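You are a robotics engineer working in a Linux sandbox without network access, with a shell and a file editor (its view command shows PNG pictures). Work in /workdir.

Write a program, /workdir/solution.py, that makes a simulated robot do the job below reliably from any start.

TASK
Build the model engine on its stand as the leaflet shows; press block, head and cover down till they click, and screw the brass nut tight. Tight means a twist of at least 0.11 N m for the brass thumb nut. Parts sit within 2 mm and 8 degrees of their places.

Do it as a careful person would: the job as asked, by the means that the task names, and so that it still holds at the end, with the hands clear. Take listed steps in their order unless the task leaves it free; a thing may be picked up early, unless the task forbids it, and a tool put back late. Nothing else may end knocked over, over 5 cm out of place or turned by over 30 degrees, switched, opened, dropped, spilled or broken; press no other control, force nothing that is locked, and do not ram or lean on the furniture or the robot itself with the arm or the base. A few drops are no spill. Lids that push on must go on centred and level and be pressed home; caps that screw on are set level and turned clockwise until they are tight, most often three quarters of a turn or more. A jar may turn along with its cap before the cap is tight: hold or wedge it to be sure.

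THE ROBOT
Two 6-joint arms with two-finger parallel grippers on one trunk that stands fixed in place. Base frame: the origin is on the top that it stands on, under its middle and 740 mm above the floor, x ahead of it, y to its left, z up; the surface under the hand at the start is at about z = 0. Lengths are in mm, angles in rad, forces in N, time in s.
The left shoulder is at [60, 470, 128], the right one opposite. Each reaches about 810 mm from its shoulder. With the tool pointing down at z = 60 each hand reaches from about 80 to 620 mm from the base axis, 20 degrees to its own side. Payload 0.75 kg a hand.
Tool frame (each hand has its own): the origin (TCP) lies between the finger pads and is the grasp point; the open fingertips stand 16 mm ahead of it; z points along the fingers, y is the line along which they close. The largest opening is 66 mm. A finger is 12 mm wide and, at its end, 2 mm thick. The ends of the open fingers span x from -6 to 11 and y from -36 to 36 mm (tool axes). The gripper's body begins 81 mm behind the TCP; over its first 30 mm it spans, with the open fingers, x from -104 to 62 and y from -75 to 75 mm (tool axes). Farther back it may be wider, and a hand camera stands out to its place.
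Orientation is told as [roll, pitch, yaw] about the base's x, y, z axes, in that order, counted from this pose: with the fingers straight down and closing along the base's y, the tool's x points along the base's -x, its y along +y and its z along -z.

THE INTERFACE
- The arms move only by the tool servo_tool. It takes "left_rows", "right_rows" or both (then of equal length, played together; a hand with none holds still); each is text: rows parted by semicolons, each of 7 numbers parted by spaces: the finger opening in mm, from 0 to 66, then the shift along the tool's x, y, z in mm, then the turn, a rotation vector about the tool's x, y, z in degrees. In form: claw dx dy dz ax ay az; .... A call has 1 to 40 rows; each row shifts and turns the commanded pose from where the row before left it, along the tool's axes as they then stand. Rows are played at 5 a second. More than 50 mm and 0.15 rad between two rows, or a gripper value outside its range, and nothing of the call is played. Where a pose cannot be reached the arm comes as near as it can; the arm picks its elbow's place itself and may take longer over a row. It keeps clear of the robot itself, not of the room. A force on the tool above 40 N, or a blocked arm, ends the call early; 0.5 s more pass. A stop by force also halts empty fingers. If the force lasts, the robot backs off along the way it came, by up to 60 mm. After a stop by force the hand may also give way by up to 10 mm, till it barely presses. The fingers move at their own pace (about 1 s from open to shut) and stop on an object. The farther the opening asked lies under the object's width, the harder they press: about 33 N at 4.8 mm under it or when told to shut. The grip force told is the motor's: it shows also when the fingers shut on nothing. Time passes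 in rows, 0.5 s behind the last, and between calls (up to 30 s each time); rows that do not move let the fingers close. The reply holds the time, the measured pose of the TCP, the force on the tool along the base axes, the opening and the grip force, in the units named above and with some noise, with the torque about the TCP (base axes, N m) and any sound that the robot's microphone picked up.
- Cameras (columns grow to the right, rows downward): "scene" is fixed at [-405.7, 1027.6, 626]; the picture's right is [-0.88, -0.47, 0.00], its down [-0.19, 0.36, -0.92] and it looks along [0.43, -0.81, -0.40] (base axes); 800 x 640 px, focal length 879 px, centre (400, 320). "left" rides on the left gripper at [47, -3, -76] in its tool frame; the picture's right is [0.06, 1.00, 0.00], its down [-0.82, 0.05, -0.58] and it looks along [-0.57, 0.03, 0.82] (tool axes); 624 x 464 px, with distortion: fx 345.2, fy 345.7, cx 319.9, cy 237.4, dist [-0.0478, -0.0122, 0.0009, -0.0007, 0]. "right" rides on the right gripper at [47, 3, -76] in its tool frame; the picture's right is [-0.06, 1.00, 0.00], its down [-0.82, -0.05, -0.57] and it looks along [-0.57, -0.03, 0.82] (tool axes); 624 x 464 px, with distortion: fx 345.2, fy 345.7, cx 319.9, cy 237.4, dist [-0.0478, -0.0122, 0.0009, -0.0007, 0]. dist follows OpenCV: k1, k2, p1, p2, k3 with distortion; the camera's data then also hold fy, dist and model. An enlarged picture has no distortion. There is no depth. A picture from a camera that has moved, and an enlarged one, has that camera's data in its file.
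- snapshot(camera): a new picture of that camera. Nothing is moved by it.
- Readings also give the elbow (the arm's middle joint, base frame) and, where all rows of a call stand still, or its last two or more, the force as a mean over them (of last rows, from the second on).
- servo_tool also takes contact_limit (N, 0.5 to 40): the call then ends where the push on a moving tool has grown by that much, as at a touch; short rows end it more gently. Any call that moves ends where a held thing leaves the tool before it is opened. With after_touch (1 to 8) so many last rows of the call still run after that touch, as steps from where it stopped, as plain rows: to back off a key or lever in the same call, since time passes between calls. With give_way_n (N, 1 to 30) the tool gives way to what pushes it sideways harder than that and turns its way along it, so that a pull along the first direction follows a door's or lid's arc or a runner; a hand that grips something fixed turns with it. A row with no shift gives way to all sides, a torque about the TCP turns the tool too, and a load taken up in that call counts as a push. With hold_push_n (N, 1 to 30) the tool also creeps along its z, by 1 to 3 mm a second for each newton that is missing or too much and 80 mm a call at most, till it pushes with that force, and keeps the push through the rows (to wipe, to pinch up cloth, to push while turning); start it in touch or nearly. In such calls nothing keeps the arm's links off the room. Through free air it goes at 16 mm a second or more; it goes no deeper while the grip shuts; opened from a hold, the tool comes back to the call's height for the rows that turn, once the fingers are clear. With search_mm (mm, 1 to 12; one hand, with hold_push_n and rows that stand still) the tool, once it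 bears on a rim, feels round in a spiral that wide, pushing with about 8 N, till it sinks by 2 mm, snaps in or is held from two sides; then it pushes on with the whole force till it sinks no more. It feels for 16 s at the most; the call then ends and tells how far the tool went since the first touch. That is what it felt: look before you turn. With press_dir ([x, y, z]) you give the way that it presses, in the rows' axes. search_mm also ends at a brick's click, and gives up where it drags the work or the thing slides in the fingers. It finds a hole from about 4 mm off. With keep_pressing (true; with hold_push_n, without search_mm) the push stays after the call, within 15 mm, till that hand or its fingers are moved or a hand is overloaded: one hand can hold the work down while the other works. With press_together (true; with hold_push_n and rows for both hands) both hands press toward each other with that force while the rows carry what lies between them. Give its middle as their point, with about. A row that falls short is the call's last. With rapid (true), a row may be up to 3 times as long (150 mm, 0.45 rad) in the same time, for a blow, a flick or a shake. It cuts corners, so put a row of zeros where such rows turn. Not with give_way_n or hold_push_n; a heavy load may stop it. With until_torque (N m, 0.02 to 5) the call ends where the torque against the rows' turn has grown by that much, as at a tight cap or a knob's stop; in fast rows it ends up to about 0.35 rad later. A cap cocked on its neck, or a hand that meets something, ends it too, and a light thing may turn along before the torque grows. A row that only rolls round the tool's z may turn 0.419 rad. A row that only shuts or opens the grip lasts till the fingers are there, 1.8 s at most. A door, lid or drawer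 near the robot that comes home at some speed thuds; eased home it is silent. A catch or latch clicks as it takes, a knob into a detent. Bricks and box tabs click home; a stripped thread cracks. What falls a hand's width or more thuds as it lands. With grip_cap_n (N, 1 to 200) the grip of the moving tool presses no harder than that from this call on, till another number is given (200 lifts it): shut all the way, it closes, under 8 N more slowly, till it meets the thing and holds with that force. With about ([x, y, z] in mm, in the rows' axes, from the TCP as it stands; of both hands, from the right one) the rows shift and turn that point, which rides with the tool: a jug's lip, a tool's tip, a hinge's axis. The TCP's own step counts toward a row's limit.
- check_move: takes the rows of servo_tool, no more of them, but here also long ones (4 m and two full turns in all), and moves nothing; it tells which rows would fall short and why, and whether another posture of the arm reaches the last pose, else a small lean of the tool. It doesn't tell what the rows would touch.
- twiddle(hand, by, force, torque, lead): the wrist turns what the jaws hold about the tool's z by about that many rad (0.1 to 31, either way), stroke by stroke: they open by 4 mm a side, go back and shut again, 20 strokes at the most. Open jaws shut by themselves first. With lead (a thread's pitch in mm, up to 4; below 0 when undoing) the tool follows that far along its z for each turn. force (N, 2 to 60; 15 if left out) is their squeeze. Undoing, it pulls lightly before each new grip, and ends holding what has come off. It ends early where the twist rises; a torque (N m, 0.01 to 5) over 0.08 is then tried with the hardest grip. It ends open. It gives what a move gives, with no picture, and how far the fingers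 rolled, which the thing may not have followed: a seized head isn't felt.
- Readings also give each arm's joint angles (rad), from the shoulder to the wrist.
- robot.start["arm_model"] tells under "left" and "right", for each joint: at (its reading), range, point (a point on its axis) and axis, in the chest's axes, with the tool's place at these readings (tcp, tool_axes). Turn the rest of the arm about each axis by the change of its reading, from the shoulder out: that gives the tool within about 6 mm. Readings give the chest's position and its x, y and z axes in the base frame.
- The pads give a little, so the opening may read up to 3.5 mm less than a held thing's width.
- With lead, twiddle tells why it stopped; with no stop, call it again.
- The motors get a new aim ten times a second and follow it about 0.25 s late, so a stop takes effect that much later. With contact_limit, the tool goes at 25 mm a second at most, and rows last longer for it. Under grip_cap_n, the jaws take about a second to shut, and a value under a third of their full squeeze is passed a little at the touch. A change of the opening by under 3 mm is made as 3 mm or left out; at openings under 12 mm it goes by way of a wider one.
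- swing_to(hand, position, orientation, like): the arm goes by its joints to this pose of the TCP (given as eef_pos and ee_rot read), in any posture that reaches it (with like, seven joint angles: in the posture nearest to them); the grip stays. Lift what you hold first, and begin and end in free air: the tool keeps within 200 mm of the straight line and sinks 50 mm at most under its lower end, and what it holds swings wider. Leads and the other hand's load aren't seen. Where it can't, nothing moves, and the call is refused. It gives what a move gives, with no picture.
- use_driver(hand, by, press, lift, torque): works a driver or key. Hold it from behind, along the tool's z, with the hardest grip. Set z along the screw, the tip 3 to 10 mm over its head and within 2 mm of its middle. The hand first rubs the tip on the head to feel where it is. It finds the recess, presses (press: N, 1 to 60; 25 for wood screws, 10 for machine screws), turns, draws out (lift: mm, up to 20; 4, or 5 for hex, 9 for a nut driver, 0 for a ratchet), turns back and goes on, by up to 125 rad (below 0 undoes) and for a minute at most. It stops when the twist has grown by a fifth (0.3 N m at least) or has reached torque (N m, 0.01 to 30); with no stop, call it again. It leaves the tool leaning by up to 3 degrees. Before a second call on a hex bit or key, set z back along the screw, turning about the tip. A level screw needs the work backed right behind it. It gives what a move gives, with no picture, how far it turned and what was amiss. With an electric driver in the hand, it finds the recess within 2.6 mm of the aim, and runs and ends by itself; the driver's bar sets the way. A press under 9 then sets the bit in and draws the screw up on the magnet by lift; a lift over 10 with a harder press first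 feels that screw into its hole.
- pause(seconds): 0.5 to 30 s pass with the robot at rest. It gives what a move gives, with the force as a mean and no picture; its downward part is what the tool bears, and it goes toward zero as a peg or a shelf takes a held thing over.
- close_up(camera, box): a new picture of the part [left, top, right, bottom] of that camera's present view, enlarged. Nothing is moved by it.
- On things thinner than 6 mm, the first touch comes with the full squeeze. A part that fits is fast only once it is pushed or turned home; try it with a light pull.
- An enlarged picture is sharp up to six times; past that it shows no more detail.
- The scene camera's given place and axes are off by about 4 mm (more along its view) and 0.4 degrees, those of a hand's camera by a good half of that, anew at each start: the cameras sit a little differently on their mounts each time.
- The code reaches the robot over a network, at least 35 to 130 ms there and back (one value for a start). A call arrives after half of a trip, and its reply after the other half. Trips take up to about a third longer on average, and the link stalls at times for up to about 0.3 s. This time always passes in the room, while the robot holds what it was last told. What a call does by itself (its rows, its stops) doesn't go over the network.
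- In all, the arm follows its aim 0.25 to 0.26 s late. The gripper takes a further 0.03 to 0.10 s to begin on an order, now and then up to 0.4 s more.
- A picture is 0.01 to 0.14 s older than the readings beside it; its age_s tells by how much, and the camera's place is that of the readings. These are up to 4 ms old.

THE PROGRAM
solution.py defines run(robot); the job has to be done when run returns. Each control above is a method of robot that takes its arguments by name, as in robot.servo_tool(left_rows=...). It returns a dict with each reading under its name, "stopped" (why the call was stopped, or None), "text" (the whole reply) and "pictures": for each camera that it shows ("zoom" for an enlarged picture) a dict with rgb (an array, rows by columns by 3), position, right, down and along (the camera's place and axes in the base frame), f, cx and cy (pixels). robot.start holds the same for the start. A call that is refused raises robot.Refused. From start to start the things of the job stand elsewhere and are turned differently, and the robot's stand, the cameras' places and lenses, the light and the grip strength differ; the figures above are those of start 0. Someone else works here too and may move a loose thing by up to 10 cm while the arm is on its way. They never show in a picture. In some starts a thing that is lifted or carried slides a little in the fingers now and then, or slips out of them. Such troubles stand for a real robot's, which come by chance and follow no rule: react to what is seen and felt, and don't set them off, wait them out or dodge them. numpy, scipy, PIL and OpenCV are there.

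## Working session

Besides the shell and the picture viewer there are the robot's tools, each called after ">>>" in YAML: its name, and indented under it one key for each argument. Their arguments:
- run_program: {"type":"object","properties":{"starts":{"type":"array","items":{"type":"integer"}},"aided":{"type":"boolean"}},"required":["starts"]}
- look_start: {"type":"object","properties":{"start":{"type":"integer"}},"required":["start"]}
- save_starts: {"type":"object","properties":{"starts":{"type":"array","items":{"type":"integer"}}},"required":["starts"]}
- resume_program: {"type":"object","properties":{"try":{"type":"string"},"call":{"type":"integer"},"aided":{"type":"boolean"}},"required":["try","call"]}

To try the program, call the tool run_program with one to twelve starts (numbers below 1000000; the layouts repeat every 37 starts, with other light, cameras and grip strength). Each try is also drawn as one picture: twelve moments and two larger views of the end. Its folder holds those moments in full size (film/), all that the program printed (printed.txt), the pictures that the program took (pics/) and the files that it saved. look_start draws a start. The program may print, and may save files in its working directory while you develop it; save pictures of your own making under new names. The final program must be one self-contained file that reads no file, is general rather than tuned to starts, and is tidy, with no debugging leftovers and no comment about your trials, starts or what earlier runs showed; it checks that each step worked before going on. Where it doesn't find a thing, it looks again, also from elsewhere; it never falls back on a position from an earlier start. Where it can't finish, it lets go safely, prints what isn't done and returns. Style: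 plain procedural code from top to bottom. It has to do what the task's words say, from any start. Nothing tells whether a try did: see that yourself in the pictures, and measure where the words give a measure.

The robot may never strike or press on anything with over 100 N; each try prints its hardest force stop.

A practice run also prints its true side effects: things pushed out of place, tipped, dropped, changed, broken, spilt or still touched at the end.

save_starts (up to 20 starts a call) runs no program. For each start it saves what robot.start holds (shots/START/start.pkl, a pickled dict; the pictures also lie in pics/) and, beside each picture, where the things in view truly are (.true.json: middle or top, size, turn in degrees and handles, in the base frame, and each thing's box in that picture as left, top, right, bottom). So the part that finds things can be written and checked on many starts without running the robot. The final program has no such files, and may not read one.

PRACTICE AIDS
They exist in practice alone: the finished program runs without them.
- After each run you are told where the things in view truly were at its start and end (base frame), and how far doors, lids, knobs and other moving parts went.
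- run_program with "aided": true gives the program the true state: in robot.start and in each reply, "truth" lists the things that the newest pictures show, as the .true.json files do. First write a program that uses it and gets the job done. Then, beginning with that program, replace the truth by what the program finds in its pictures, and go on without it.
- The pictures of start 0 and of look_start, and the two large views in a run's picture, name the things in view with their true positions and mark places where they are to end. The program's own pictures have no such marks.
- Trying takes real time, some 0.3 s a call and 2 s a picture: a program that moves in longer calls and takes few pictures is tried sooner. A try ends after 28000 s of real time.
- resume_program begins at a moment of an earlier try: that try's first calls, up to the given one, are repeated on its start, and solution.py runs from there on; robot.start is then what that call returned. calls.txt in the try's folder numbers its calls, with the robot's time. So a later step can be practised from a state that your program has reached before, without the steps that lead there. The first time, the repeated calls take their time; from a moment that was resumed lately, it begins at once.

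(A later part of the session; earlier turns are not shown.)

```bash
cd /workdir && cat src/50_see.py src/60_find.py
```

```text
# ---------------------------------------------------------------------------------------------------------------------
# Looking: colours, and finding the hand's true pose from the mat
# ---------------------------------------------------------------------------------------------------------------------

MAT_COLOUR = np.array([66, 96, 78])
FINGER_EDGES = [((6.53, -0.47, 14.77), (-1.59, -0.43, 14.31)), ((8.5, 2.22, 14.94), (19.32, 17.37, -24.1)),
                ((-1.39, -0.25, 12.69), (-17.6, 3.78, -37.67))]


def mount_camera(arm):
    """Finds how the camera sits on the hand, from the open fingers in its picture."""
    view = arm.eye = make_view(arm.robot.snapshot(camera=arm.hand)["pictures"][arm.hand])
    told = inv(read_pose(arm.reply, arm.hand)) @ view.T
    marks = np.vstack([line(*(np.array(ends) + Y * 33) * (1, s, 1), step=2)[0][1] for ends in FINGER_EDGES for s in SIDES])
    view.T = fit(lambda T: [(moved(view, T), marks)], told, spread(1.6, 0.003), -1).T


def moved(record, T):
    return Record(**{**vars(record), "T": T})


def mask_fingers(view, width):
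    """Clears view.free where the fingers show. The view is posed in the tool's frame."""
    free = np.ones(view.rgb.shape[:2], np.uint8)
    for s in SIDES:
        corners = np.vstack([finger_corners(width, back) for back in range(0, 81, 10)]) * (1, s, 1)
        outline = cv2.convexHull(project(view, corners).astype(np.int32))
        cv2.fillConvexPoly(free, outline, 0)
        cv2.polylines(free, [outline], True, 0, int(view.focal[0] / 60))
    view.free = free.astype(np.float32)
    return view


def hues(rgb):
    """Each pixel's log ratios of red and of blue to green, and its brightness."""
    logs = np.log(rgb + 2)
    return logs[..., 0] - logs[..., 1], logs[..., 2] - logs[..., 1], rgb.max(-1)


def colour_view(view):
    """Tells each pixel's paint, and where the bare mat shows."""
    red, blue, light = hues(cv2.GaussianBlur(view.rgb, (0, 0), 0.7))
    pale = (abs(red - 0.025) < 0.115) & (abs(blue + 0.03) < 0.13)
    rules = [(PLAIN, view.free < 1),
             (BLUE, (blue > 0.12) & (red < -0.1) & (light > 25)),
             (RED, (red > 0.8) & (blue > -0.3) & (light > 25)),
             (DARK, (light < 25) | (pale & (light < 65))),
             (GREY, pale),
             (GREEN, (abs(red + 0.37) < 0.16) & (abs(blue + 0.2) < 0.14)),
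             (WOOD, (abs(red - 0.17) < 0.09) & (abs(blue + 0.34) < 0.14) & (light > 80)),
             (ORANGE, (red > 0.45) & (blue < -0.3)),
             (YELLOW, (blue < -1.2 - 4 * np.maximum(red - 0.2, 0))),
             (BRASS, (blue < -0.56) & (red > -0.05)),
             (BROWN, (red > 0.14) & (light > 35))]
    view.paints = np.select([where for _, where in rules], [paint for paint, _ in rules], PLAIN).astype(np.uint8)
    view.depth = np.full(view.free.shape, 1500, np.float32)
    brush = np.ones((3 + 2 * int(view.focal[0] / 300),) * 2)
    view.mat = cv2.erode(cv2.morphologyEx(np.float32(view.paints == GREEN), cv2.MORPH_CLOSE, brush), np.ones((3, 3)))


def picture(arm, target=None, radius=None):
    """A view from the hand's camera, enlarged round the target if one is given, with the colours evened out."""
    T = tool_pose(arm) @ arm.eye.T
    if target is None:
        view = make_view(arm.robot.snapshot(camera=arm.hand)["pictures"][arm.hand])
    else:
        size = np.array(arm.eye.rgb.shape[1::-1])
        half = size * np.clip(radius * arm.eye.focal[0] / norm(target - T[:3, 3]) / size[1], 0.1, 0.48)
        middle = np.clip(project(moved(arm.eye, T), target), half, size - half)
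        corners = [int(number) for number in (*middle - half, *middle + half)]
        view = make_view(arm.robot.close_up(camera=arm.hand, box=corners)["pictures"]["zoom"])
    view = moved(mask_fingers(moved(view, arm.eye.T), arm.width), T)
    red, blue, light = hues(view.rgb)
    green = (abs(red + 0.38) < 0.16) & (abs(blue + 0.22) < 0.2) & (light > 40) & (view.free > 0)
    if target is None and green.mean() > 0.05:
        arm.gain = MAT_COLOUR / np.median(view.rgb[green], axis=0)
    view.rgb = view.rgb * np.float32(arm.gain)
    colour_view(view)
    return view


def outline_fit(view, doubt):
    """A first, rough pose of the camera, at which the green pixels lie on the mat and the wooden ones off it."""
    green, wood = (cv2.morphologyEx((view.paints == paint) * view.free, cv2.MORPH_OPEN, np.ones((3, 3)))
                   for paint in (GREEN, WOOD))
    if green.mean() < 0.02:
        return view.T, doubt
    cv2.fillConvexPoly(wood, cv2.convexHull(cv2.findNonZero(green)), 0)
    pixels = DICE.permutation(cv2.findNonZero(green + wood)[:, 0])[:15000]
    sides = (green - wood)[pixels[:, 1], pixels[:, 0]]
    rays, root = sight(view, pixels) @ view.T[:3, :3], np.linalg.cholesky(doubt)

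    def outside(motion):
        T = nudge(view.T, root @ motion)
        ways = rays @ T[:3, :3].T
        return (abs(T[:2, 3] + ways[:, :2] * T[2, 3] / np.maximum(-ways[:, 2:], 0.05)) - MAT).max(1)

    motion = np.zeros(6)
    for scale in 30, 4:
        motion = least_squares(lambda m: np.r_[np.arctan(np.maximum(sides * outside(m) + 1, 0) / scale), 2 * m], motion,
                               ftol=1e-4, max_nfev=40).x
    rim = abs(outside(motion)) < 5
    J = np.array([outside(motion + 1e-5 * way) - outside(motion) for way in np.eye(6)])[:, rim] / 1e-5
    return nudge(view.T, root @ motion), root @ inv(np.eye(6) + J @ J.T / max(rim.sum(), 1) / 0.7 ** 2) @ root.T


def locate(arm, *views):
    """Finds the tool's true pose from the mat and the engine in the views, and learns the arm's errors from it."""
    kept = np.ones(len(arm.error))
    kept[DRIFT] = 0.96 * np.exp(-norm(arm.q - arm.last_seen) / 1.5)
    arm.error, arm.last_seen = arm.error * kept, arm.q
    arm.doubt = arm.doubt * np.outer(kept, kept) + ERROR_DOUBT * (1 - kept ** 2)
    here = tool_pose(arm)
    H = offset(here, tool_pose(arm, error=arm.error + 1e-5 * np.eye(len(kept)))).T / 1e-5
    doubt = H @ arm.doubt @ H.T
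    fixed = [thing for thing in arm.things if thing.landmark]
    loose = others(arm.things, *fixed)

    def observe(T):
        return [(moved(view, T), marks_in(moved(view, T), fixed, loose)) for view in views]

    T = here @ arm.eye.T
    lever = np.eye(6)
    lever[:3, 3:] = np.cross(T[:3, 3] - here[:3, 3], np.eye(3))
    H, doubt = lever @ H, lever @ doubt @ lever.T
    lost = np.trace(doubt[3:, 3:]) > 0.012 ** 2
    start, window = outline_fit(moved(views[0], T), doubt) if lost else (T, doubt)
    for widening, starts in (1, 160 if lost else 24), (6, 200):
        found = fit(observe, start, widening * window, -1, starts)
        surprise = offset(T, found.T)
        good = found.support > 30 and found.share > 0.47 and surprise @ inv(doubt) @ surprise < 60
        if good:
            break
    if good and lost:
        cells = [shift(*MAT / (16, 7.5) * cell, 0) @ found.T for cell in itertools.product((-1, 0, 1), repeat=2)]
        second, found = sorted((fit(observe, cell, doubt / 100, -1, 0) for cell in cells), key=lambda one: one.support)[-2:]
        good = found.support > second.support + 12
    dbg('locate', arm.hand, good, '%.2f %d' % (found.share, found.support), lost, offset(here, found.T @ inv(arm.eye.T)) * MR, '%.1f' % np.sqrt(surprise @ inv(doubt) @ surprise), widening)
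    if good:
        gain = arm.doubt @ H.T @ inv(doubt)
        for _ in range(4):
            arm.error = arm.error + gain @ offset(tool_pose(arm) @ arm.eye.T, found.T)
        arm.doubt = arm.doubt - gain @ (doubt - found.doubt) @ gain.T + ERROR_DOUBT * (surprise[3:] @ surprise[3:])
    for view in views:
        view.T = tool_pose(arm) @ arm.eye.T
    if arm.held:
        arm.held.T = tool_pose(arm) @ arm.hold
    return good


def leaning(heading, tilt):
    """The tool's orientation, fingers down but for the tilt and closing level."""
    return rot(np.multiply.outer(heading, Z)) @ rot(np.multiply.outer(tilt, Y)) @ DOWN


def outlooks(arm, targets, reach, lowest):
    """Postures, drawn at random, from which the camera sees a target from that far."""
    R = leaning(DICE.uniform(-np.pi, np.pi, len(targets)), DICE.uniform(-0.5, 1.0, len(targets)))
    T = pose(R, targets - R @ (arm.eye.T[:3, 3] + reach * np.array([-0.33, 0, 0.94])))
    q = posture(arm, T)
    q = q[(leeway(arm, q) > 0.05) & (T[:, 2, 3] > lowest)]
    return q[clearance(arm, q) > 25]


def rows_to(arm, q):
    return np.maximum(strides(forward(arm, np.stack([arm.q + 0 * q, q])))[0], abs(q - arm.q).max(-1) / 0.13)


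def survey(arms, spots, count, reach):
    """Takes so many views, each from where it adds most to what the others show of the spots."""
    views, seen = [], []
    for arm in np.repeat(arms, count // len(arms)):
        q = outlooks(arm, spots[DICE.integers(len(spots), size=1500)], reach, 0.7 * reach)[:400]
        if not len(q):
            continue
        eyes = tool_pose(arm, q) @ arm.eye.T
        rays = spots - eyes[:, None, :3, 3]
        blank = moved(mask_fingers(arm.eye, arm.claw), np.eye(4))
        worth = sample(blank.free, project(blank, apply(inv(eyes), spots))) * np.minimum(reach / norm(rays, axis=-1), 1) ** 2
        for shown, ways in seen:
            worth *= 1 - shown * (0.6 + 0.4 * np.exp(-(angle(unit(rays), ways) / 0.3) ** 2))
        travel(arm, q[np.argmax(worth.sum(1) / (40 + rows_to(arm, q)))])
        view = picture(arm)
        if locate(arm, view):
            views.append(view)
            rays = spots - view.T[:3, 3]
            shown = sample(view.free, project(view, spots)) * ~hidden(spots, view.T[:3, 3], arm.things)
            seen.append((shown * np.minimum(1.1 * reach / norm(rays, axis=1), 1) ** 2, unit(rays)))
    return views


# ---------------------------------------------------------------------------------------------------------------------
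# Finding parts
# ---------------------------------------------------------------------------------------------------------------------

# How much a pixel's colour (columns, PLAIN to DARK) speaks for a paint (rows, PLAIN to STEEL).
LIKES = np.array([[0, 0, 0, 0, 0, 0, 0, 0, 0, 0, 0]] * 4 + [
    [0, -4, -4, -4, 4, -4, -4, -4, -1, -2, 2],
    [0, -4, -4, 1, -4, 4, 2, -4, -4, 0, 1],
    [0, -4, -3, 2, -4, 2, 4, -4, 0, 0, 0],
    [0, -4, -3, -1, -4, -4, -4, 4, 3, -2, -2],
    [0, -3, -2, 0, -4, -4, 0, 3, 4, 0, 0],
    [0, -4, -3, -1, -4, -4, -2, -2, -1, 4, 2],
    [0, -3, -4, 0, -4, -4, -4, -4, -2, 2, 4],
    [0, -3, -3, -1, -2, -2, -2, -2, -1, 4, 3]]) / 4

# For each part: its main paint, and the middle of its main body.
HEARTS = dict(block=(BLUE, 33), cover=(RED, 14), head=(GREY, 12), crank=(DARK, 0), cleaner=(GREY, 0), cam=(BRASS, 72),
              piston=(GREY, 12), nut=(BRASS, 2), boot=(YELLOW, 5))
BEARINGS = unit(DICE.normal(size=(400, 3)))


def showing(form):
    """For each bearing: the area that each skin point shows, and whether its halo point lies beside the outline."""
    if not hasattr(form, "shows"):
        P, normals, areas = form.skin[:500, :3], form.skin[:500, 3:6], form.skin[:500, 6]
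        form.halo = P + normals * (3 + form.radius / 12)
        form.shows = np.maximum(BEARINGS @ normals.T, 0) * areas * [
            pierce(form.solids, P + 0.3 * normals, P + 500 * way, -0.2).min(0) == 1 for way in BEARINGS]
        form.beside = np.array([pierce(form.solids, form.halo - 500 * way, form.halo + 500 * way, 2).min(0) == 1
                                for way in BEARINGS])
    return form


def paints_at(view, P):
    """The colours seen at these points; PLAIN where they are out of sight."""
    x, y = np.moveaxis(np.rint(project(view, P)).astype(int), -1, 0)
    height, width = view.paints.shape
    index = (y * width + x) * ((x >= 0) & (x < width) & (y >= 0) & (y < height))
    return view.paints.ravel()[index] * (index > 0) * ((P - view.T[:3, 3]) @ view.T[:3, 2] < view.depth.ravel()[index])


def without(view, things):
    """The view with the things' depth noted, and with those colours blanked that they account for."""
    height, width = view.paints.shape
    eye, rays = view.T[:3, 3], 1500 * sight(view, np.mgrid[1:width:3, 1:height:3].T)
    view = moved(view, view.T)
    for thing in things:
        if thing.kind != "room":
            share = open_share(eye + rays, eye, [thing], 0 if thing.kind == "mat" else 2)
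            depth = np.where(share < 1, share * (rays @ view.T[:3, 2]), 1500).reshape(-1, (width + 1) // 3)
            depth = cv2.resize(np.float32(depth), (width, height), interpolation=cv2.INTER_NEAREST)
            view.depth = np.minimum(view.depth, depth + 2)
            if thing.kind != "mat":
                view.paints = view.paints * ((depth == 1500) | (view.paints < BROWN))
    return view


def likeness(kind, poses, views, count=500):
    """How well each pose accounts for the colours in the views, 1 at best; and how much of the part shows at all."""
    form = showing(SHAPES[kind])
    P, halo = apply(poses, form.skin[:count, :3]), apply(poses, form.halo[:count])
    normals, paints = form.skin[:count, 3:6], form.skin[:count, 7].astype(int)
    liked, shown = np.zeros((2, len(poses)))
    for view in views:
        way = unit(view.T[:3, 3] - poses[:, :3, 3])
        sharpness = np.minimum(1.2 * view.focal[0] / norm(view.T[:3, 3] - poses[:, :3, 3], axis=1), 1.5) ** 3
        bearing = np.einsum("ni,nij->nj", way, poses[:, :3, :3])
        nearest = np.argmax(bearing @ BEARINGS.T, 1)
        mirrors_ground = (paints == STEEL) & (2 * (bearing @ normals.T) * (poses[:, 2, :3] @ normals.T) < way[:, 2:])
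        areas = form.shows[nearest, :count] * np.where(mirrors_ground, 0.1, 1) * sharpness[:, None]
        beside = form.beside[nearest, :count]
        seen, around = np.zeros((2, *areas.shape), int)
        seen[areas > 0], around[beside] = paints_at(view, P[areas > 0]), paints_at(view, halo[beside])
        spill = np.sum(LIKES[HEARTS[kind][0], around] > 0.4, 1) / (beside.sum(1) + 1)
        liked += np.sum(areas * LIKES[paints, seen], 1) - 0.7 * spill * np.sum(areas * (seen > 0), 1)
        shown += np.sum(areas * (seen > 0), 1)
    buried = P[..., 2] + 2 < np.where((abs(P[..., 0]) < MAT[0]) & (abs(P[..., 1]) < MAT[1]), 0, TABLE)
    return liked / (shown + form.shows[:, :count].sum(1).mean()) - buried.mean(1), shown


def part_gaps(kind, poses, things, count=300):
    """For each thing and each pose, the gap between it and the part."""
    skin = apply(poses, SHAPES[kind].skin[:count, :3])
    return gaps(skin, np.zeros(skin.shape[1]), things)


BOXES = ("block", "head", "cover")


def restings(kind, places):
    """Poses, drawn at random, in which the part might rest with its heart near one of the places."""
    count = len(places)
    R = rot(DICE.normal(0, 0.1, (count, 3))) @ rot(DICE.uniform(0, 2 * np.pi, (count, 1)) * Z)
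    rolls = DICE.choice([1] if kind in ("crank", "cam") else [0, 0, 0, 0.5, 1, 1, 2, 3], (count, 1))
    return pose(R @ rot(rolls * np.pi / 2 * X), places) @ shift(0, 0, -HEARTS[kind][1])


def lookalikes(kind, T):
    """The pose, and those that might be taken for it."""
    heart = shift(0, 0, HEARTS[kind][1])
    if kind in BOXES:
        turns = [turn(Z * np.pi * j) @ turn(X * np.pi * k / 2) for j in (0, 1) for k in range(0, 4, 2 - (kind == "block"))]
    else:
        turns = [np.eye(4), turn(X * np.pi)][:1 + (kind != "cam")]
    poses = T @ heart @ np.array(turns) @ inv(heart)
    if kind in ("piston", "boot"):
        axes = np.array([Z, -Z, *[rot(Z * k * np.pi / 7) @ unit(X + k % 2 * Z) for k in range(14)]])
        poses = np.vstack([poses[:1], pose(swing(Z, axes), point(T, heart[:3, 3])) @ inv(heart)])
    return poses


def colour_fit(kind, T, views, doubt, rounds):
    heart = shift(0, 0, HEARTS[kind][1])
    return climb(lambda at: likeness(kind, at @ inv(heart), views, 160)[0], T @ heart, doubt, rounds, 54) @ inv(heart)


def refine(kind, poses, views, things):
    """Improves the poses by their colours and the better ones by their edges. The best comes first."""
    radius = SHAPES[kind].radius
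    doubt = spread(1.5 + radius / 30, min(0.3, 6 / radius))
    views = sorted(views, key=lambda view: -likeness(kind, poses, [view], 60)[1].sum() * view.focal[0]
                   / norm(view.T[:3, 3] - poses[0, :3, 3]))[:5]
    poses = np.array([colour_fit(kind, T, views, doubt, 4) for T in poses])
    matches = likeness(kind, poses, views)[0]
    results = [fit_thing(kind, T, views, doubt / 2, things, 32) for T in poses[matches >= matches.max() - 0.12]]
    for found in results:
        found.match = max(likeness(kind, found.T[None], views)[0][0], 0)
        found.sink = max(part_gaps(kind, found.T[None], things).min(), 0)
        found.worth = found.match * found.share / (1 + (found.sink / 6) ** 2)
    return sorted(results, key=lambda found: -found.worth * found.support)


def votes(views, places, paint):
    seen = np.array([paints_at(view, places) for view in views])
    return LIKES[paint, seen].sum(0) / (np.sum(seen > 0, 0) + 1)


def find(kind, views, things, places):
    """The likeliest poses of a part of this kind near any of the places."""
    paint, heart, radius = HEARTS[kind][0], Z * HEARTS[kind][1], SHAPES[kind].radius
    places = places[votes(views, places, paint) > 0.4]
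    circle = rot(np.arange(12)[:, None] * np.pi / 6 * Z) @ X * (radius + 8)
    places = places[votes(views, places[:, None] + circle, paint).clip(0).mean(1) < 0.25]
    if not len(places):
        return []
    _, cell, crowd = np.unique(places[:, :2] // 20, axis=0, return_inverse=True, return_counts=True)
    odds = votes(views, places, paint) ** 3 / (crowd[cell] + 3)
    poses = restings(kind, DICE.normal(DICE.choice(places, 8000, p=odds / odds.sum()), 2 + 3 * (kind == "piston")))
    poses = poses[np.argsort(-likeness(kind, poses, views, 50)[0])[:600]]
    solid = [thing for thing in things if thing.kind != "mat"]
    scores = likeness(kind, poses, views, 200)[0] * (part_gaps(kind, poses, solid, 40).min(0) > -8)
    seeds = []
    while len(seeds) < 6 and scores.max() > 0.05:
        T = poses[scores.argmax()]
        scores[norm(point(poses, heart) - point(T, heart), axis=1) < min(radius, 25)] = 0
        seeds.append(colour_fit(kind, T, views, spread(3 if kind == "cam" else radius / 7, min(0.3, 10 / radius)), 7))
    if not seeds:
        return []
    scores = likeness(kind, np.array(seeds), views)[0]
    found = [refine(kind, T[None], views, things)[0] for T in np.array(seeds)[scores >= scores.max() - 0.2]]
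    return refine(kind, lookalikes(kind, max(found, key=lambda one: one.worth).T), views, things)


def find_leaflet(leaflet, views):
    guesses = [shift(x, 0, 0) @ leaflet.T for x in range(-75, 76, 15)]
    fits = [fit_thing("leaflet", T, views, spread((7, 6, 0.3), (0.002, 0.002, 0.025))) for T in guesses]
    leaflet.T = max(fits, key=lambda found: found.support * found.share).T
```

```bash
cd /workdir && cat src/70_plan.py src/80_hand.py src/90_job.py; cat x_log.py x_try.py build.sh lg.sh
```

```text
# ---------------------------------------------------------------------------------------------------------------------
# Choosing a grip that suits both where a part lies and where it is to go
# ---------------------------------------------------------------------------------------------------------------------

PAD = np.array([2.5, 0, 10])

# width: across the grip. spots: where on the part the pads may bear. lean: the most the fingers may lean from straight.
# entry: how high over its seat the part first meets the engine. drop: how high over it the part is let go.
GRIPS = dict(
    crank=Record(width=27, spots=[(0, 0, z) for z in (-6.5, 6.5)], lean=0.6, entry=12, drop=0),
    block=Record(width=54, spots=[(0, 0, 52)], lean=0.6, entry=10, drop=0),
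    piston=Record(width=23, spots=[(0, 0, 17)], lean=1.2, entry=23, drop=17),
    head=Record(width=54, spots=[(x, 0, 15) for x in (-32, 32)], lean=0.5, entry=10, drop=0),
    cam=Record(width=6, spots=[(0, 0, z) for z in (0, 28)], lean=0.5, entry=11, drop=0),
    cover=Record(width=54, spots=[(0, 0, 17)], lean=0.6, entry=16, drop=0),
    boot=Record(width=14, spots=[(0, 0, 6)], lean=1.2, entry=11, drop=0),
    cleaner=Record(width=50, spots=[(0, 0, 1.5)], lean=0.7, entry=28, drop=0),
    nut=Record(width=26, spots=[(0, 0, 2.5)], lean=1.0, entry=14, drop=4))


def grips(kind):
    """Poses of the tool on the part, and how awkward each is."""
    grip = GRIPS[kind]
    leans = np.linspace(-1, 1, 1 + 2 * round(grip.lean / 0.15)) * grip.lean
    poses, costs = [], []
    for spot, lean, side in itertools.product(grip.spots, leans, SIDES):
        if kind in ("crank", "cam"):
            R = leaning(0, side * np.pi / 2 + lean)
        elif kind in BOXES or side > 0:
            R = leaning(np.pi * (side < 0), lean)
        else:
            continue
        poses.append(pose(R, spot - R @ PAD))
        costs.append(2 * lean ** 2)
    return np.array(poses), np.array(costs)


def spins(kind, T):
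    """The poses that come to the same thing for this part."""
    return T @ turn(np.arange(1 if kind in BOXES else 36)[:, None] * np.pi / 18 * Z)


def opening(kind, spare):
    return min(66, GRIPS[kind].width + 2 * spare)


def strain(arm, tools, width, things):
    """How hard it is to work at each tool pose and to get away from it: for the joints, and for want of room."""
    poses = tools.reshape(-1, 4, 4)
    q = posture(arm, np.stack([poses, poses @ shift(0, 0, -15), poses @ shift(0, 0, -40), shift(0, 0, 45) @ poses]))
    slack = np.where(np.ptp(q, axis=0).max(-1) < 0.7, leeway(arm, q).min(0), -1)
    able = (slack > 0) & (poses[:, 2, 2] < -0.25)
    costs = np.full(len(poses), np.inf)
    if able.any():
        room = np.array([hand_gaps(arm, stage[able], width, things) for stage in q]).min((0, 1))
        costs[able] = 0.1 / (slack[able] + 0.03) + 2 * np.exp(-room / 6) + 8 * np.exp(np.minimum(-room, 50))
    return costs.reshape(tools.shape[:-2])


def plan(arms, thing, goal):
    """The best way for one hand to take the part from where it lies to the goal."""
    kind, things, best = thing.kind, others(arms[0].things, thing), Record(cost=np.inf)
    holds, awkward = grips(kind)
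    takes, puts = (spins(kind, T) @ holds[:, None] for T in (thing.T, goal))
    for arm in arms:
        put = strain(arm, puts, opening(kind, 2.5), things)
        for spare in (6, 3.5) if put.min() < np.inf else ():
            take = strain(arm, takes, opening(kind, spare), things)
            costs = awkward + take.min(1) + put.min(1) + 8 / spare
            k = costs.argmin()
            if costs[k] < best.cost:
                best = Record(cost=costs[k], arm=arm, opening=opening(kind, spare),
                              take=takes[k, take[k].argmin()], put=puts[k, put[k].argmin()])
    return best


# ---------------------------------------------------------------------------------------------------------------------
# Handling a part
# ---------------------------------------------------------------------------------------------------------------------

def centre(thing):
    return point(thing.T, SHAPES[thing.kind].middle)


def look_at(arm, thing):
    """A wide and an enlarged view of the part from where the hand is, once the hand's true pose is known."""
    wide = picture(arm)
    locate(arm, wide)
    close = picture(arm, centre(thing), 1.15 * SHAPES[thing.kind].radius + 8)
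    return [without(view, others(arm.things, thing)) for view in (wide, close)]


def examine(arms, thing):
    """Looks at a loose part from two sides and finds it anew. Tells whether it is there."""
    target, things, views = centre(thing), others(arms[0].things, thing), []
    arm = arms[int(target[0] > 0)]
    skin = apply(thing.T, SHAPES[thing.kind].skin[:12, :3] * 0.6 + 0.4 * Z * HEARTS[thing.kind][1])
    for _ in range(2):
        q = outlooks(arm, np.tile(target, (600, 1)), 190 + SHAPES[thing.kind].radius, 60)[:60]
        if not len(q):
            return False
        eyes = (tool_pose(arm, q) @ arm.eye.T)[:, :3, 3]
        ways = unit(eyes - target)
        worth = np.minimum(angle(ways, Z), 0.7) - 2 * np.array([hidden(skin, eye, things).mean() for eye in eyes])
        worth += sum(np.minimum(angle(ways, unit(view.T[:3, 3] - target)), 0.9) for view in views)
        travel(arm, q[np.argmax(worth + mat_in_view(arm, q) - rows_to(arm, q) / 60)])
        views += look_at(arm, thing)
    places = DICE.normal(point(thing.T, Z * HEARTS[thing.kind][1]), 12, (4000, 3))
    found = find(thing.kind, views[1::2], things, places)
    dbg('examine', thing.kind, [np.array([f.match, f.share, f.support, f.T[2, 2]]) for f in found[:3]], found and offset(thing.T, found[0].T)[:3])
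    there = bool(found) and found[0].match > 0.2 and found[0].share > 0.38
    if there:
        thing.T = found[0].T
    show('ex', views[1::2], thing)
    return there


def mat_in_view(arm, q):
    """How well the camera would see the mat from each posture, 1 at best."""
    eyes = tool_pose(arm, q) @ arm.eye.T
    rays = sight(moved(arm.eye, np.eye(4)), np.mgrid[30:624:80, 20:150:60].T) @ np.swapaxes(eyes[:, :3, :3], 1, 2)
    ground = eyes[:, None, :2, 3] + rays[..., :2] * eyes[:, None, 2:3, 3] / np.maximum(-rays[..., 2:], 0.01)
    return np.minimum(2 * (abs(ground) < MAT).all(-1).mean(1), 1)


def refit(thing, view, doubt, things):
    """Fits the part anew in one view, close to where it was."""
    heart = shift(*SHAPES[thing.kind].middle)
    found = fit(lambda at: [(view, marks_in(view, [moved(thing, at @ inv(heart))], others(things, thing)))],
                thing.T @ heart, doubt)
    found.T = found.T @ inv(heart)
    found.match = likeness(thing.kind, found.T[None], [view])[0][0]
    dbg('refit', thing.kind, '%.2f %.2f %d' % (found.match, found.share, found.support), offset(thing.T, found.T) * MR)
    show('fit', [view], moved(thing, found.T))
    return found


def pick(arm, thing, way):
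    """Takes hold of the part and lifts it."""
    grip, back = inv(thing.T) @ way.take, shift(0, 0, -40)
    travel(arm, posture(arm, way.take @ back))
    found = refit(thing, look_at(arm, thing)[1], spread((1.2, 1.2, 0.5), 0.03), arm.things)
    if found.match < 0.05 or found.share < 0.38:
        raise Setback(f"the {thing.kind} is not where it was")
    thing.T, take = found.T, found.T @ grip
    set_claw(arm, way.opening)
    slide(arm, take @ shift(0, 0, -16), 0.25)
    settle(arm, take @ shift(0, 0, -16), [PAD], 1.3)
    slide(arm, take, 0.15)
    settle(arm, take, [PAD], 1.0)
    dbg('take', offset(tool_pose(arm), take) * MR)
    arm.held, arm.hold = thing, inv(tool_pose(arm)) @ thing.T
    set_claw(arm, 0)
    dbg('width', arm.width, arm.reply[arm.hand + '_grip_force'])
    if abs(arm.width - GRIPS[thing.kind].width) > 4:
        arm.held = None
        raise Setback(f"the fingers missed the {thing.kind}")
    arm.hold = nudge(inv(grip), offset(inv(grip), arm.hold) * [1, 0, 1, 0, 1, 0])
    slide(arm, shift(0, 0, 40) @ tool_pose(arm), 0.2)
    check_hold(arm)


def check_hold(arm):
    """Measures how the part sits in the fingers."""
    thing = arm.held
    view = look_at(arm, thing)[1]
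    found = refit(thing, view, spread((1.5, 0.5, 1.5), (0.02, 0.08, 0.02), tool_pose(arm)[:3, :3]), arm.things)
    thing.T, arm.hold = found.T, inv(tool_pose(arm)) @ found.T


def aligned(arm, goal, tool):
    """The tool's pose, near the given one, at which the held part is at the goal."""
    if arm.held.kind in BOXES:
        return goal @ inv(arm.hold)
    R = (tool @ arm.hold)[:3, :3]
    return pose(swing(R[:, 2], goal[:3, 2]) @ R, goal[:3, 3]) @ inv(arm.hold)


FEET = dict(crank=[(0, 0, -61), (0, 0, 61)], cam=[(0, 0, -55), (0, 0, 55)], piston=[(0, 0, 1)], boot=[(0, 0, -12)],
            cleaner=[(0, 0, -7)], nut=[(0, 0, -6)], **dict.fromkeys(BOXES, [(-61, -19, 0), (61, -19, 0)]))


def put(arm, goal, way):
    """Lowers the held part to the goal and lets go."""
    thing, grip = arm.held, GRIPS[arm.held.kind]

    def over(height):
        return shift(0, 0, height) @ aligned(arm, goal, way.put)

    travel(arm, posture(arm, over(grip.entry + 38)))
    check_hold(arm)
    slide(arm, over(grip.entry + 4), 0.2)
    check_hold(arm)
    settle(arm, over(grip.entry + 2), apply(arm.hold, FEET[thing.kind]))
    dbg('hover', offset(goal, thing.T)[:3])
    for height in np.linspace(grip.entry - 3, grip.drop - 1, 2 + (grip.entry - grip.drop) // 10):
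        follow(arm, [trim(arm, over(height), apply(arm.hold, FEET[thing.kind]))[1]], 0.06, free=False)
        dbg('down', height, offset(over(0), tool_pose(arm)) * MR, arm.reply[arm.hand + '_ft_force'], arm.reply['stopped'], arm.reply.get('heard'))
    if thing.kind in BOXES:
        rest = arm.aim
        for force in 8, 16, 22, 27, 32:
            push(arm, rest, -Z * force, PAD)
            dbg('press', force, offset(over(0), tool_pose(arm)) * MR, arm.reply.get('heard'), arm.reply['stopped'], arm.reply[arm.hand + '_ft_force'])
            if arm.reply.get('heard') or arm.reply['stopped']:
                break
        push(arm, rest, 0 * Z, PAD)
    check_hold(arm)
    arm.held = None
    set_claw(arm, opening(thing.kind, 2.5))
    slide(arm, tool_pose(arm) @ shift(0, 0, -40), 0.2)
    set_claw(arm, 66)
    thing.T = goal
    thing.T = refit(thing, look_at(arm, thing)[1], spread((1, 1, 3), 0.02), arm.things).T


# ---------------------------------------------------------------------------------------------------------------------
# The job
# ---------------------------------------------------------------------------------------------------------------------

ALONG = turn(Y * np.pi / 2)
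STEPS = [("crank", ALONG), ("block", np.eye(4)), *[("piston", shift(x, 0, 42)) for x in BORES], ("head", shift(0, 0, 66)),
         *[("cam", shift(0, y, 99) @ ALONG) for y in (14, -14)], ("cover", shift(0, 0, 90)),
         *[("boot", shift(x, 0, 120.4)) for x in BORES], ("cleaner", shift(0, 58, 103)), ("nut", shift(0, 58, 116.5))]


def loose(things, kind=None):
    return [thing for thing in things if thing.kind in HEARTS and not thing.landmark and kind in (None, thing.kind)]


def take_stock(things, views, low, high):
    """Strikes out the loose parts that the views belie, and finds the missing ones between the two corners."""
    for thing in loose(things):
        if likeness(thing.kind, thing.T[None], views)[0][0] < -0.1:
            things[:] = others(things, thing)
    views = [without(view, things) for view in views]
    places = DICE.uniform((*low, -6), (*high, 55), (150000, 3))
    places = places[gaps(places[:, None], np.zeros(1), things).min(0) > 2]
    for kind in HEARTS:
        wanted = sum(step[0] == kind for step in STEPS)
        for _ in range(wanted + 1):
            if sum(thing.kind == kind for thing in things) < wanted:
                found = find(kind, views, things, places)
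                dbg('stock', kind, found and (found[0].T[:3, 3], round(found[0].worth, 2)))
                if found and found[0].worth > 0.13:
                    things.append(Record(kind=kind, T=found[0].T, landmark=False))
                    views = [without(view, things[-1:]) for view in views]


def floor_spots(things, low, high):
    spots = DICE.uniform((*low, 5), (*high, 5), (400, 3))
    return spots[~hidden(spots, np.array([0, -60, 500]), [one for one in things if one.kind not in HEARTS])]


WORKSPACE = np.array([(-490, -330), (490, 270)])


def search(arms, near=None):
    """Looks for the parts anew: round one place, or all over the table."""
    things = arms[0].things
    if near is None:
        spots = np.vstack([floor_spots(things, *WORKSPACE), floor_spots(things, -MAT - 40, MAT + 40)])
        views = survey(arms, spots, 12, 330)
        things[:] = others(things, *loose(things))
        take_stock(things, views, *WORKSPACE)
    else:
        corners = np.clip(near[:2] + [[-150], [150]], *WORKSPACE)
        take_stock(things, survey([arms[int(near[0] > 0)]], floor_spots(things, *corners), 5, 280), *corners)


def get_bearings(robot):
    """Sets up both arms, and finds the mat, the leaflet and the parts."""
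    things = [Record(kind=kind, T=T, landmark=kind in ("mat", "stand")) for kind, T in dict(
        room=np.eye(4), robot=ROUGH_BASE, leaflet=shift(0, 175, TABLE), mat=np.eye(4), stand=SUMP).items()]
    arms = [make_arm(robot, hand, things) for hand in ("left", "right")]
    for arm, other in zip(arms, arms[::-1]):
        arm.other = other
        mount_camera(arm)
    inner = floor_spots(things, -MAT - 40, MAT + 40)
    views = survey(arms, inner, 4, 400)
    things[1].T = pose(ROUGH_BASE[:3, :3], ROUGH_BASE[:3, 3] + np.mean([arm.error[:3] for arm in arms], 0))
    views += survey(arms[::-1], np.vstack([inner, floor_spots(things, *WORKSPACE)]), 10, 340)
    find_leaflet(things[2], views)
    take_stock(things, views, *WORKSPACE)
    return arms


def next_part(arms, kind, seat):
    """The handiest loose part of this kind, freshly looked at."""
    things = arms[0].things
    if not loose(things, kind):
        search(arms)
    if not loose(things, kind):
        raise Setback(f"no loose {kind} is to be seen")
    thing = min(loose(things, kind), key=lambda one: plan(arms, one, shift(0, 0, GRIPS[kind].drop) @ seat).cost)
    if not examine(arms, thing):
        things[:] = others(things, thing)
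        search(arms, centre(thing))
        raise Setback(f"the {kind} has moved")
    return thing


def back_off(arms):
    for arm in arms:
        if arm.claw < 66:
            arm.held = None
            set_claw(arm, arm.width + 8)
            slide(arm, tool_pose(arm) @ shift(0, 0, -40), 0.2, free=False)
            set_claw(arm, 66)


def fit_part(arms, kind, seat):
    for _ in range(6):
        try:
            thing = next_part(arms, kind, seat)
            way = plan(arms, thing, shift(0, 0, GRIPS[kind].drop) @ seat)
            dbg('PLAN', kind, way.cost)
            if way.cost > 40:
                return False
            dbg(way.arm.hand, posture(way.arm, way.take), posture(way.arm, way.put))
            pick(way.arm, thing, way)
            put(way.arm, seat, way)
            thing.landmark = True
            if kind in BOXES:
                thing.T = seat
            return True
        except Setback as setback:
            dbg('SETBACK', setback)
            back_off(arms)
    return False


def run(robot):
    arms = get_bearings(robot)
    for kind, seat in STEPS:
        fit_part(arms, kind, SUMP @ seat)
import pickle, time
np.set_printoptions(precision=2,suppress=True,linewidth=200,legacy='1.25')
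MR=np.repeat([1,1000],3); LOG=Record(n=0,t=0,file=None,robot=None)
def dbg(*a):
    if LOG.file is None: LOG.file=open('dbg.txt','w')
    print('[%d %.0f]'%(LOG.n,LOG.t),*a,file=LOG.file,flush=True)
class Logged:
    def __init__(s,robot): s.r=robot; s.start=robot.start; s.Refused=robot.Refused; s.f=open('log.pkl','wb'); s.truth=[]; s.note('start',{},robot.start); LOG.robot=s
    def note(s,name,k,r):
        r=dict(r); LOG.t=r.get('t',LOG.t); s.truth=r.get('truth',s.truth)
        if r.get('pictures'): r['pictures']={c:{**p,'rgb':cv2.imencode('.png',p['rgb'],[cv2.IMWRITE_PNG_COMPRESSION,1])[1]} for c,p in r['pictures'].items()}
        pickle.dump((name,k,r),s.f); s.f.flush()
    def __getattr__(s,name):
        def f(**k):
            r=getattr(s.r,name)(**k); LOG.n+=1; s.note(name,k,r); return r
        return f
def show(tag,views,thing):
    for k,v in enumerate(views):
        im=np.clip(v.rgb,0,255).astype(np.uint8)[:,:,::-1].copy()
        m=marks_in(v,[thing])
        for a in project(v,m[:,:3]): cv2.circle(im,tuple((a*16).astype(int).tolist()),20,(255,0,255),-1,cv2.LINE_AA,4)
        cv2.putText(im,'%d %s %s'%(LOG.n,tag,thing.kind),(3,24),0,.9,(0,255,255),2)
        cv2.imwrite('s%04d_%d_%s_%s.jpg'%(LOG.n,k,tag,thing.kind),im)
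_run,_fit_part=run,fit_part
def save_state(arms):
    pickle.dump(([Record(**{k:v for k,v in vars(a).items() if k not in('robot','other','things')}) for a in arms],arms[0].things),open('state%d.pkl'%LOG.n,'wb'))
def fit_part(arms,kind,seat):
    for a in arms: a.eye.rgb=a.eye.rgb.astype(np.uint8)
    dbg('=== STEP',kind); save_state(arms); r=_fit_part(arms,kind,seat)
    if kind=='nut': save_state(arms)
    return r
def run(robot): _run(Logged(robot)); dbg('END cpu %.0f'%time.process_time())
#!/bin/bash
# build.sh [extra files]: solution.py = src + extras
cd /workdir; cat src/*.py "$@" > solution.py; python -c "import ast;ast.parse(open('solution.py').read())"
#!/bin/bash
# lg.sh run from to : dbg lines by call number, good locates hidden, settle misses joined
python - "$@" <<'P'
import sys,re,glob
f=sorted(glob.glob(f'/workdir/runs/*{sys.argv[1]}/dbg.txt'))[-1]; a=int(sys.argv[2]) if len(sys.argv)>2 else 0; b=int(sys.argv[3]) if len(sys.argv)>3 else 1e9
out=''
for l in open(f):
    m=re.match(r'\[(\d+) ',l)
    if m and not a<=int(m[1])<=b: continue
    if re.search(r'locate \w+ True',l) and len(sys.argv)<5: continue
    if '  miss' in l: out=out.rstrip('\n')+' ~'+l.split()[-1]+'\n'; continue
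    out+=re.sub(r' +',' ',l)[:230].rstrip()+'\n'
print(out)
P
```

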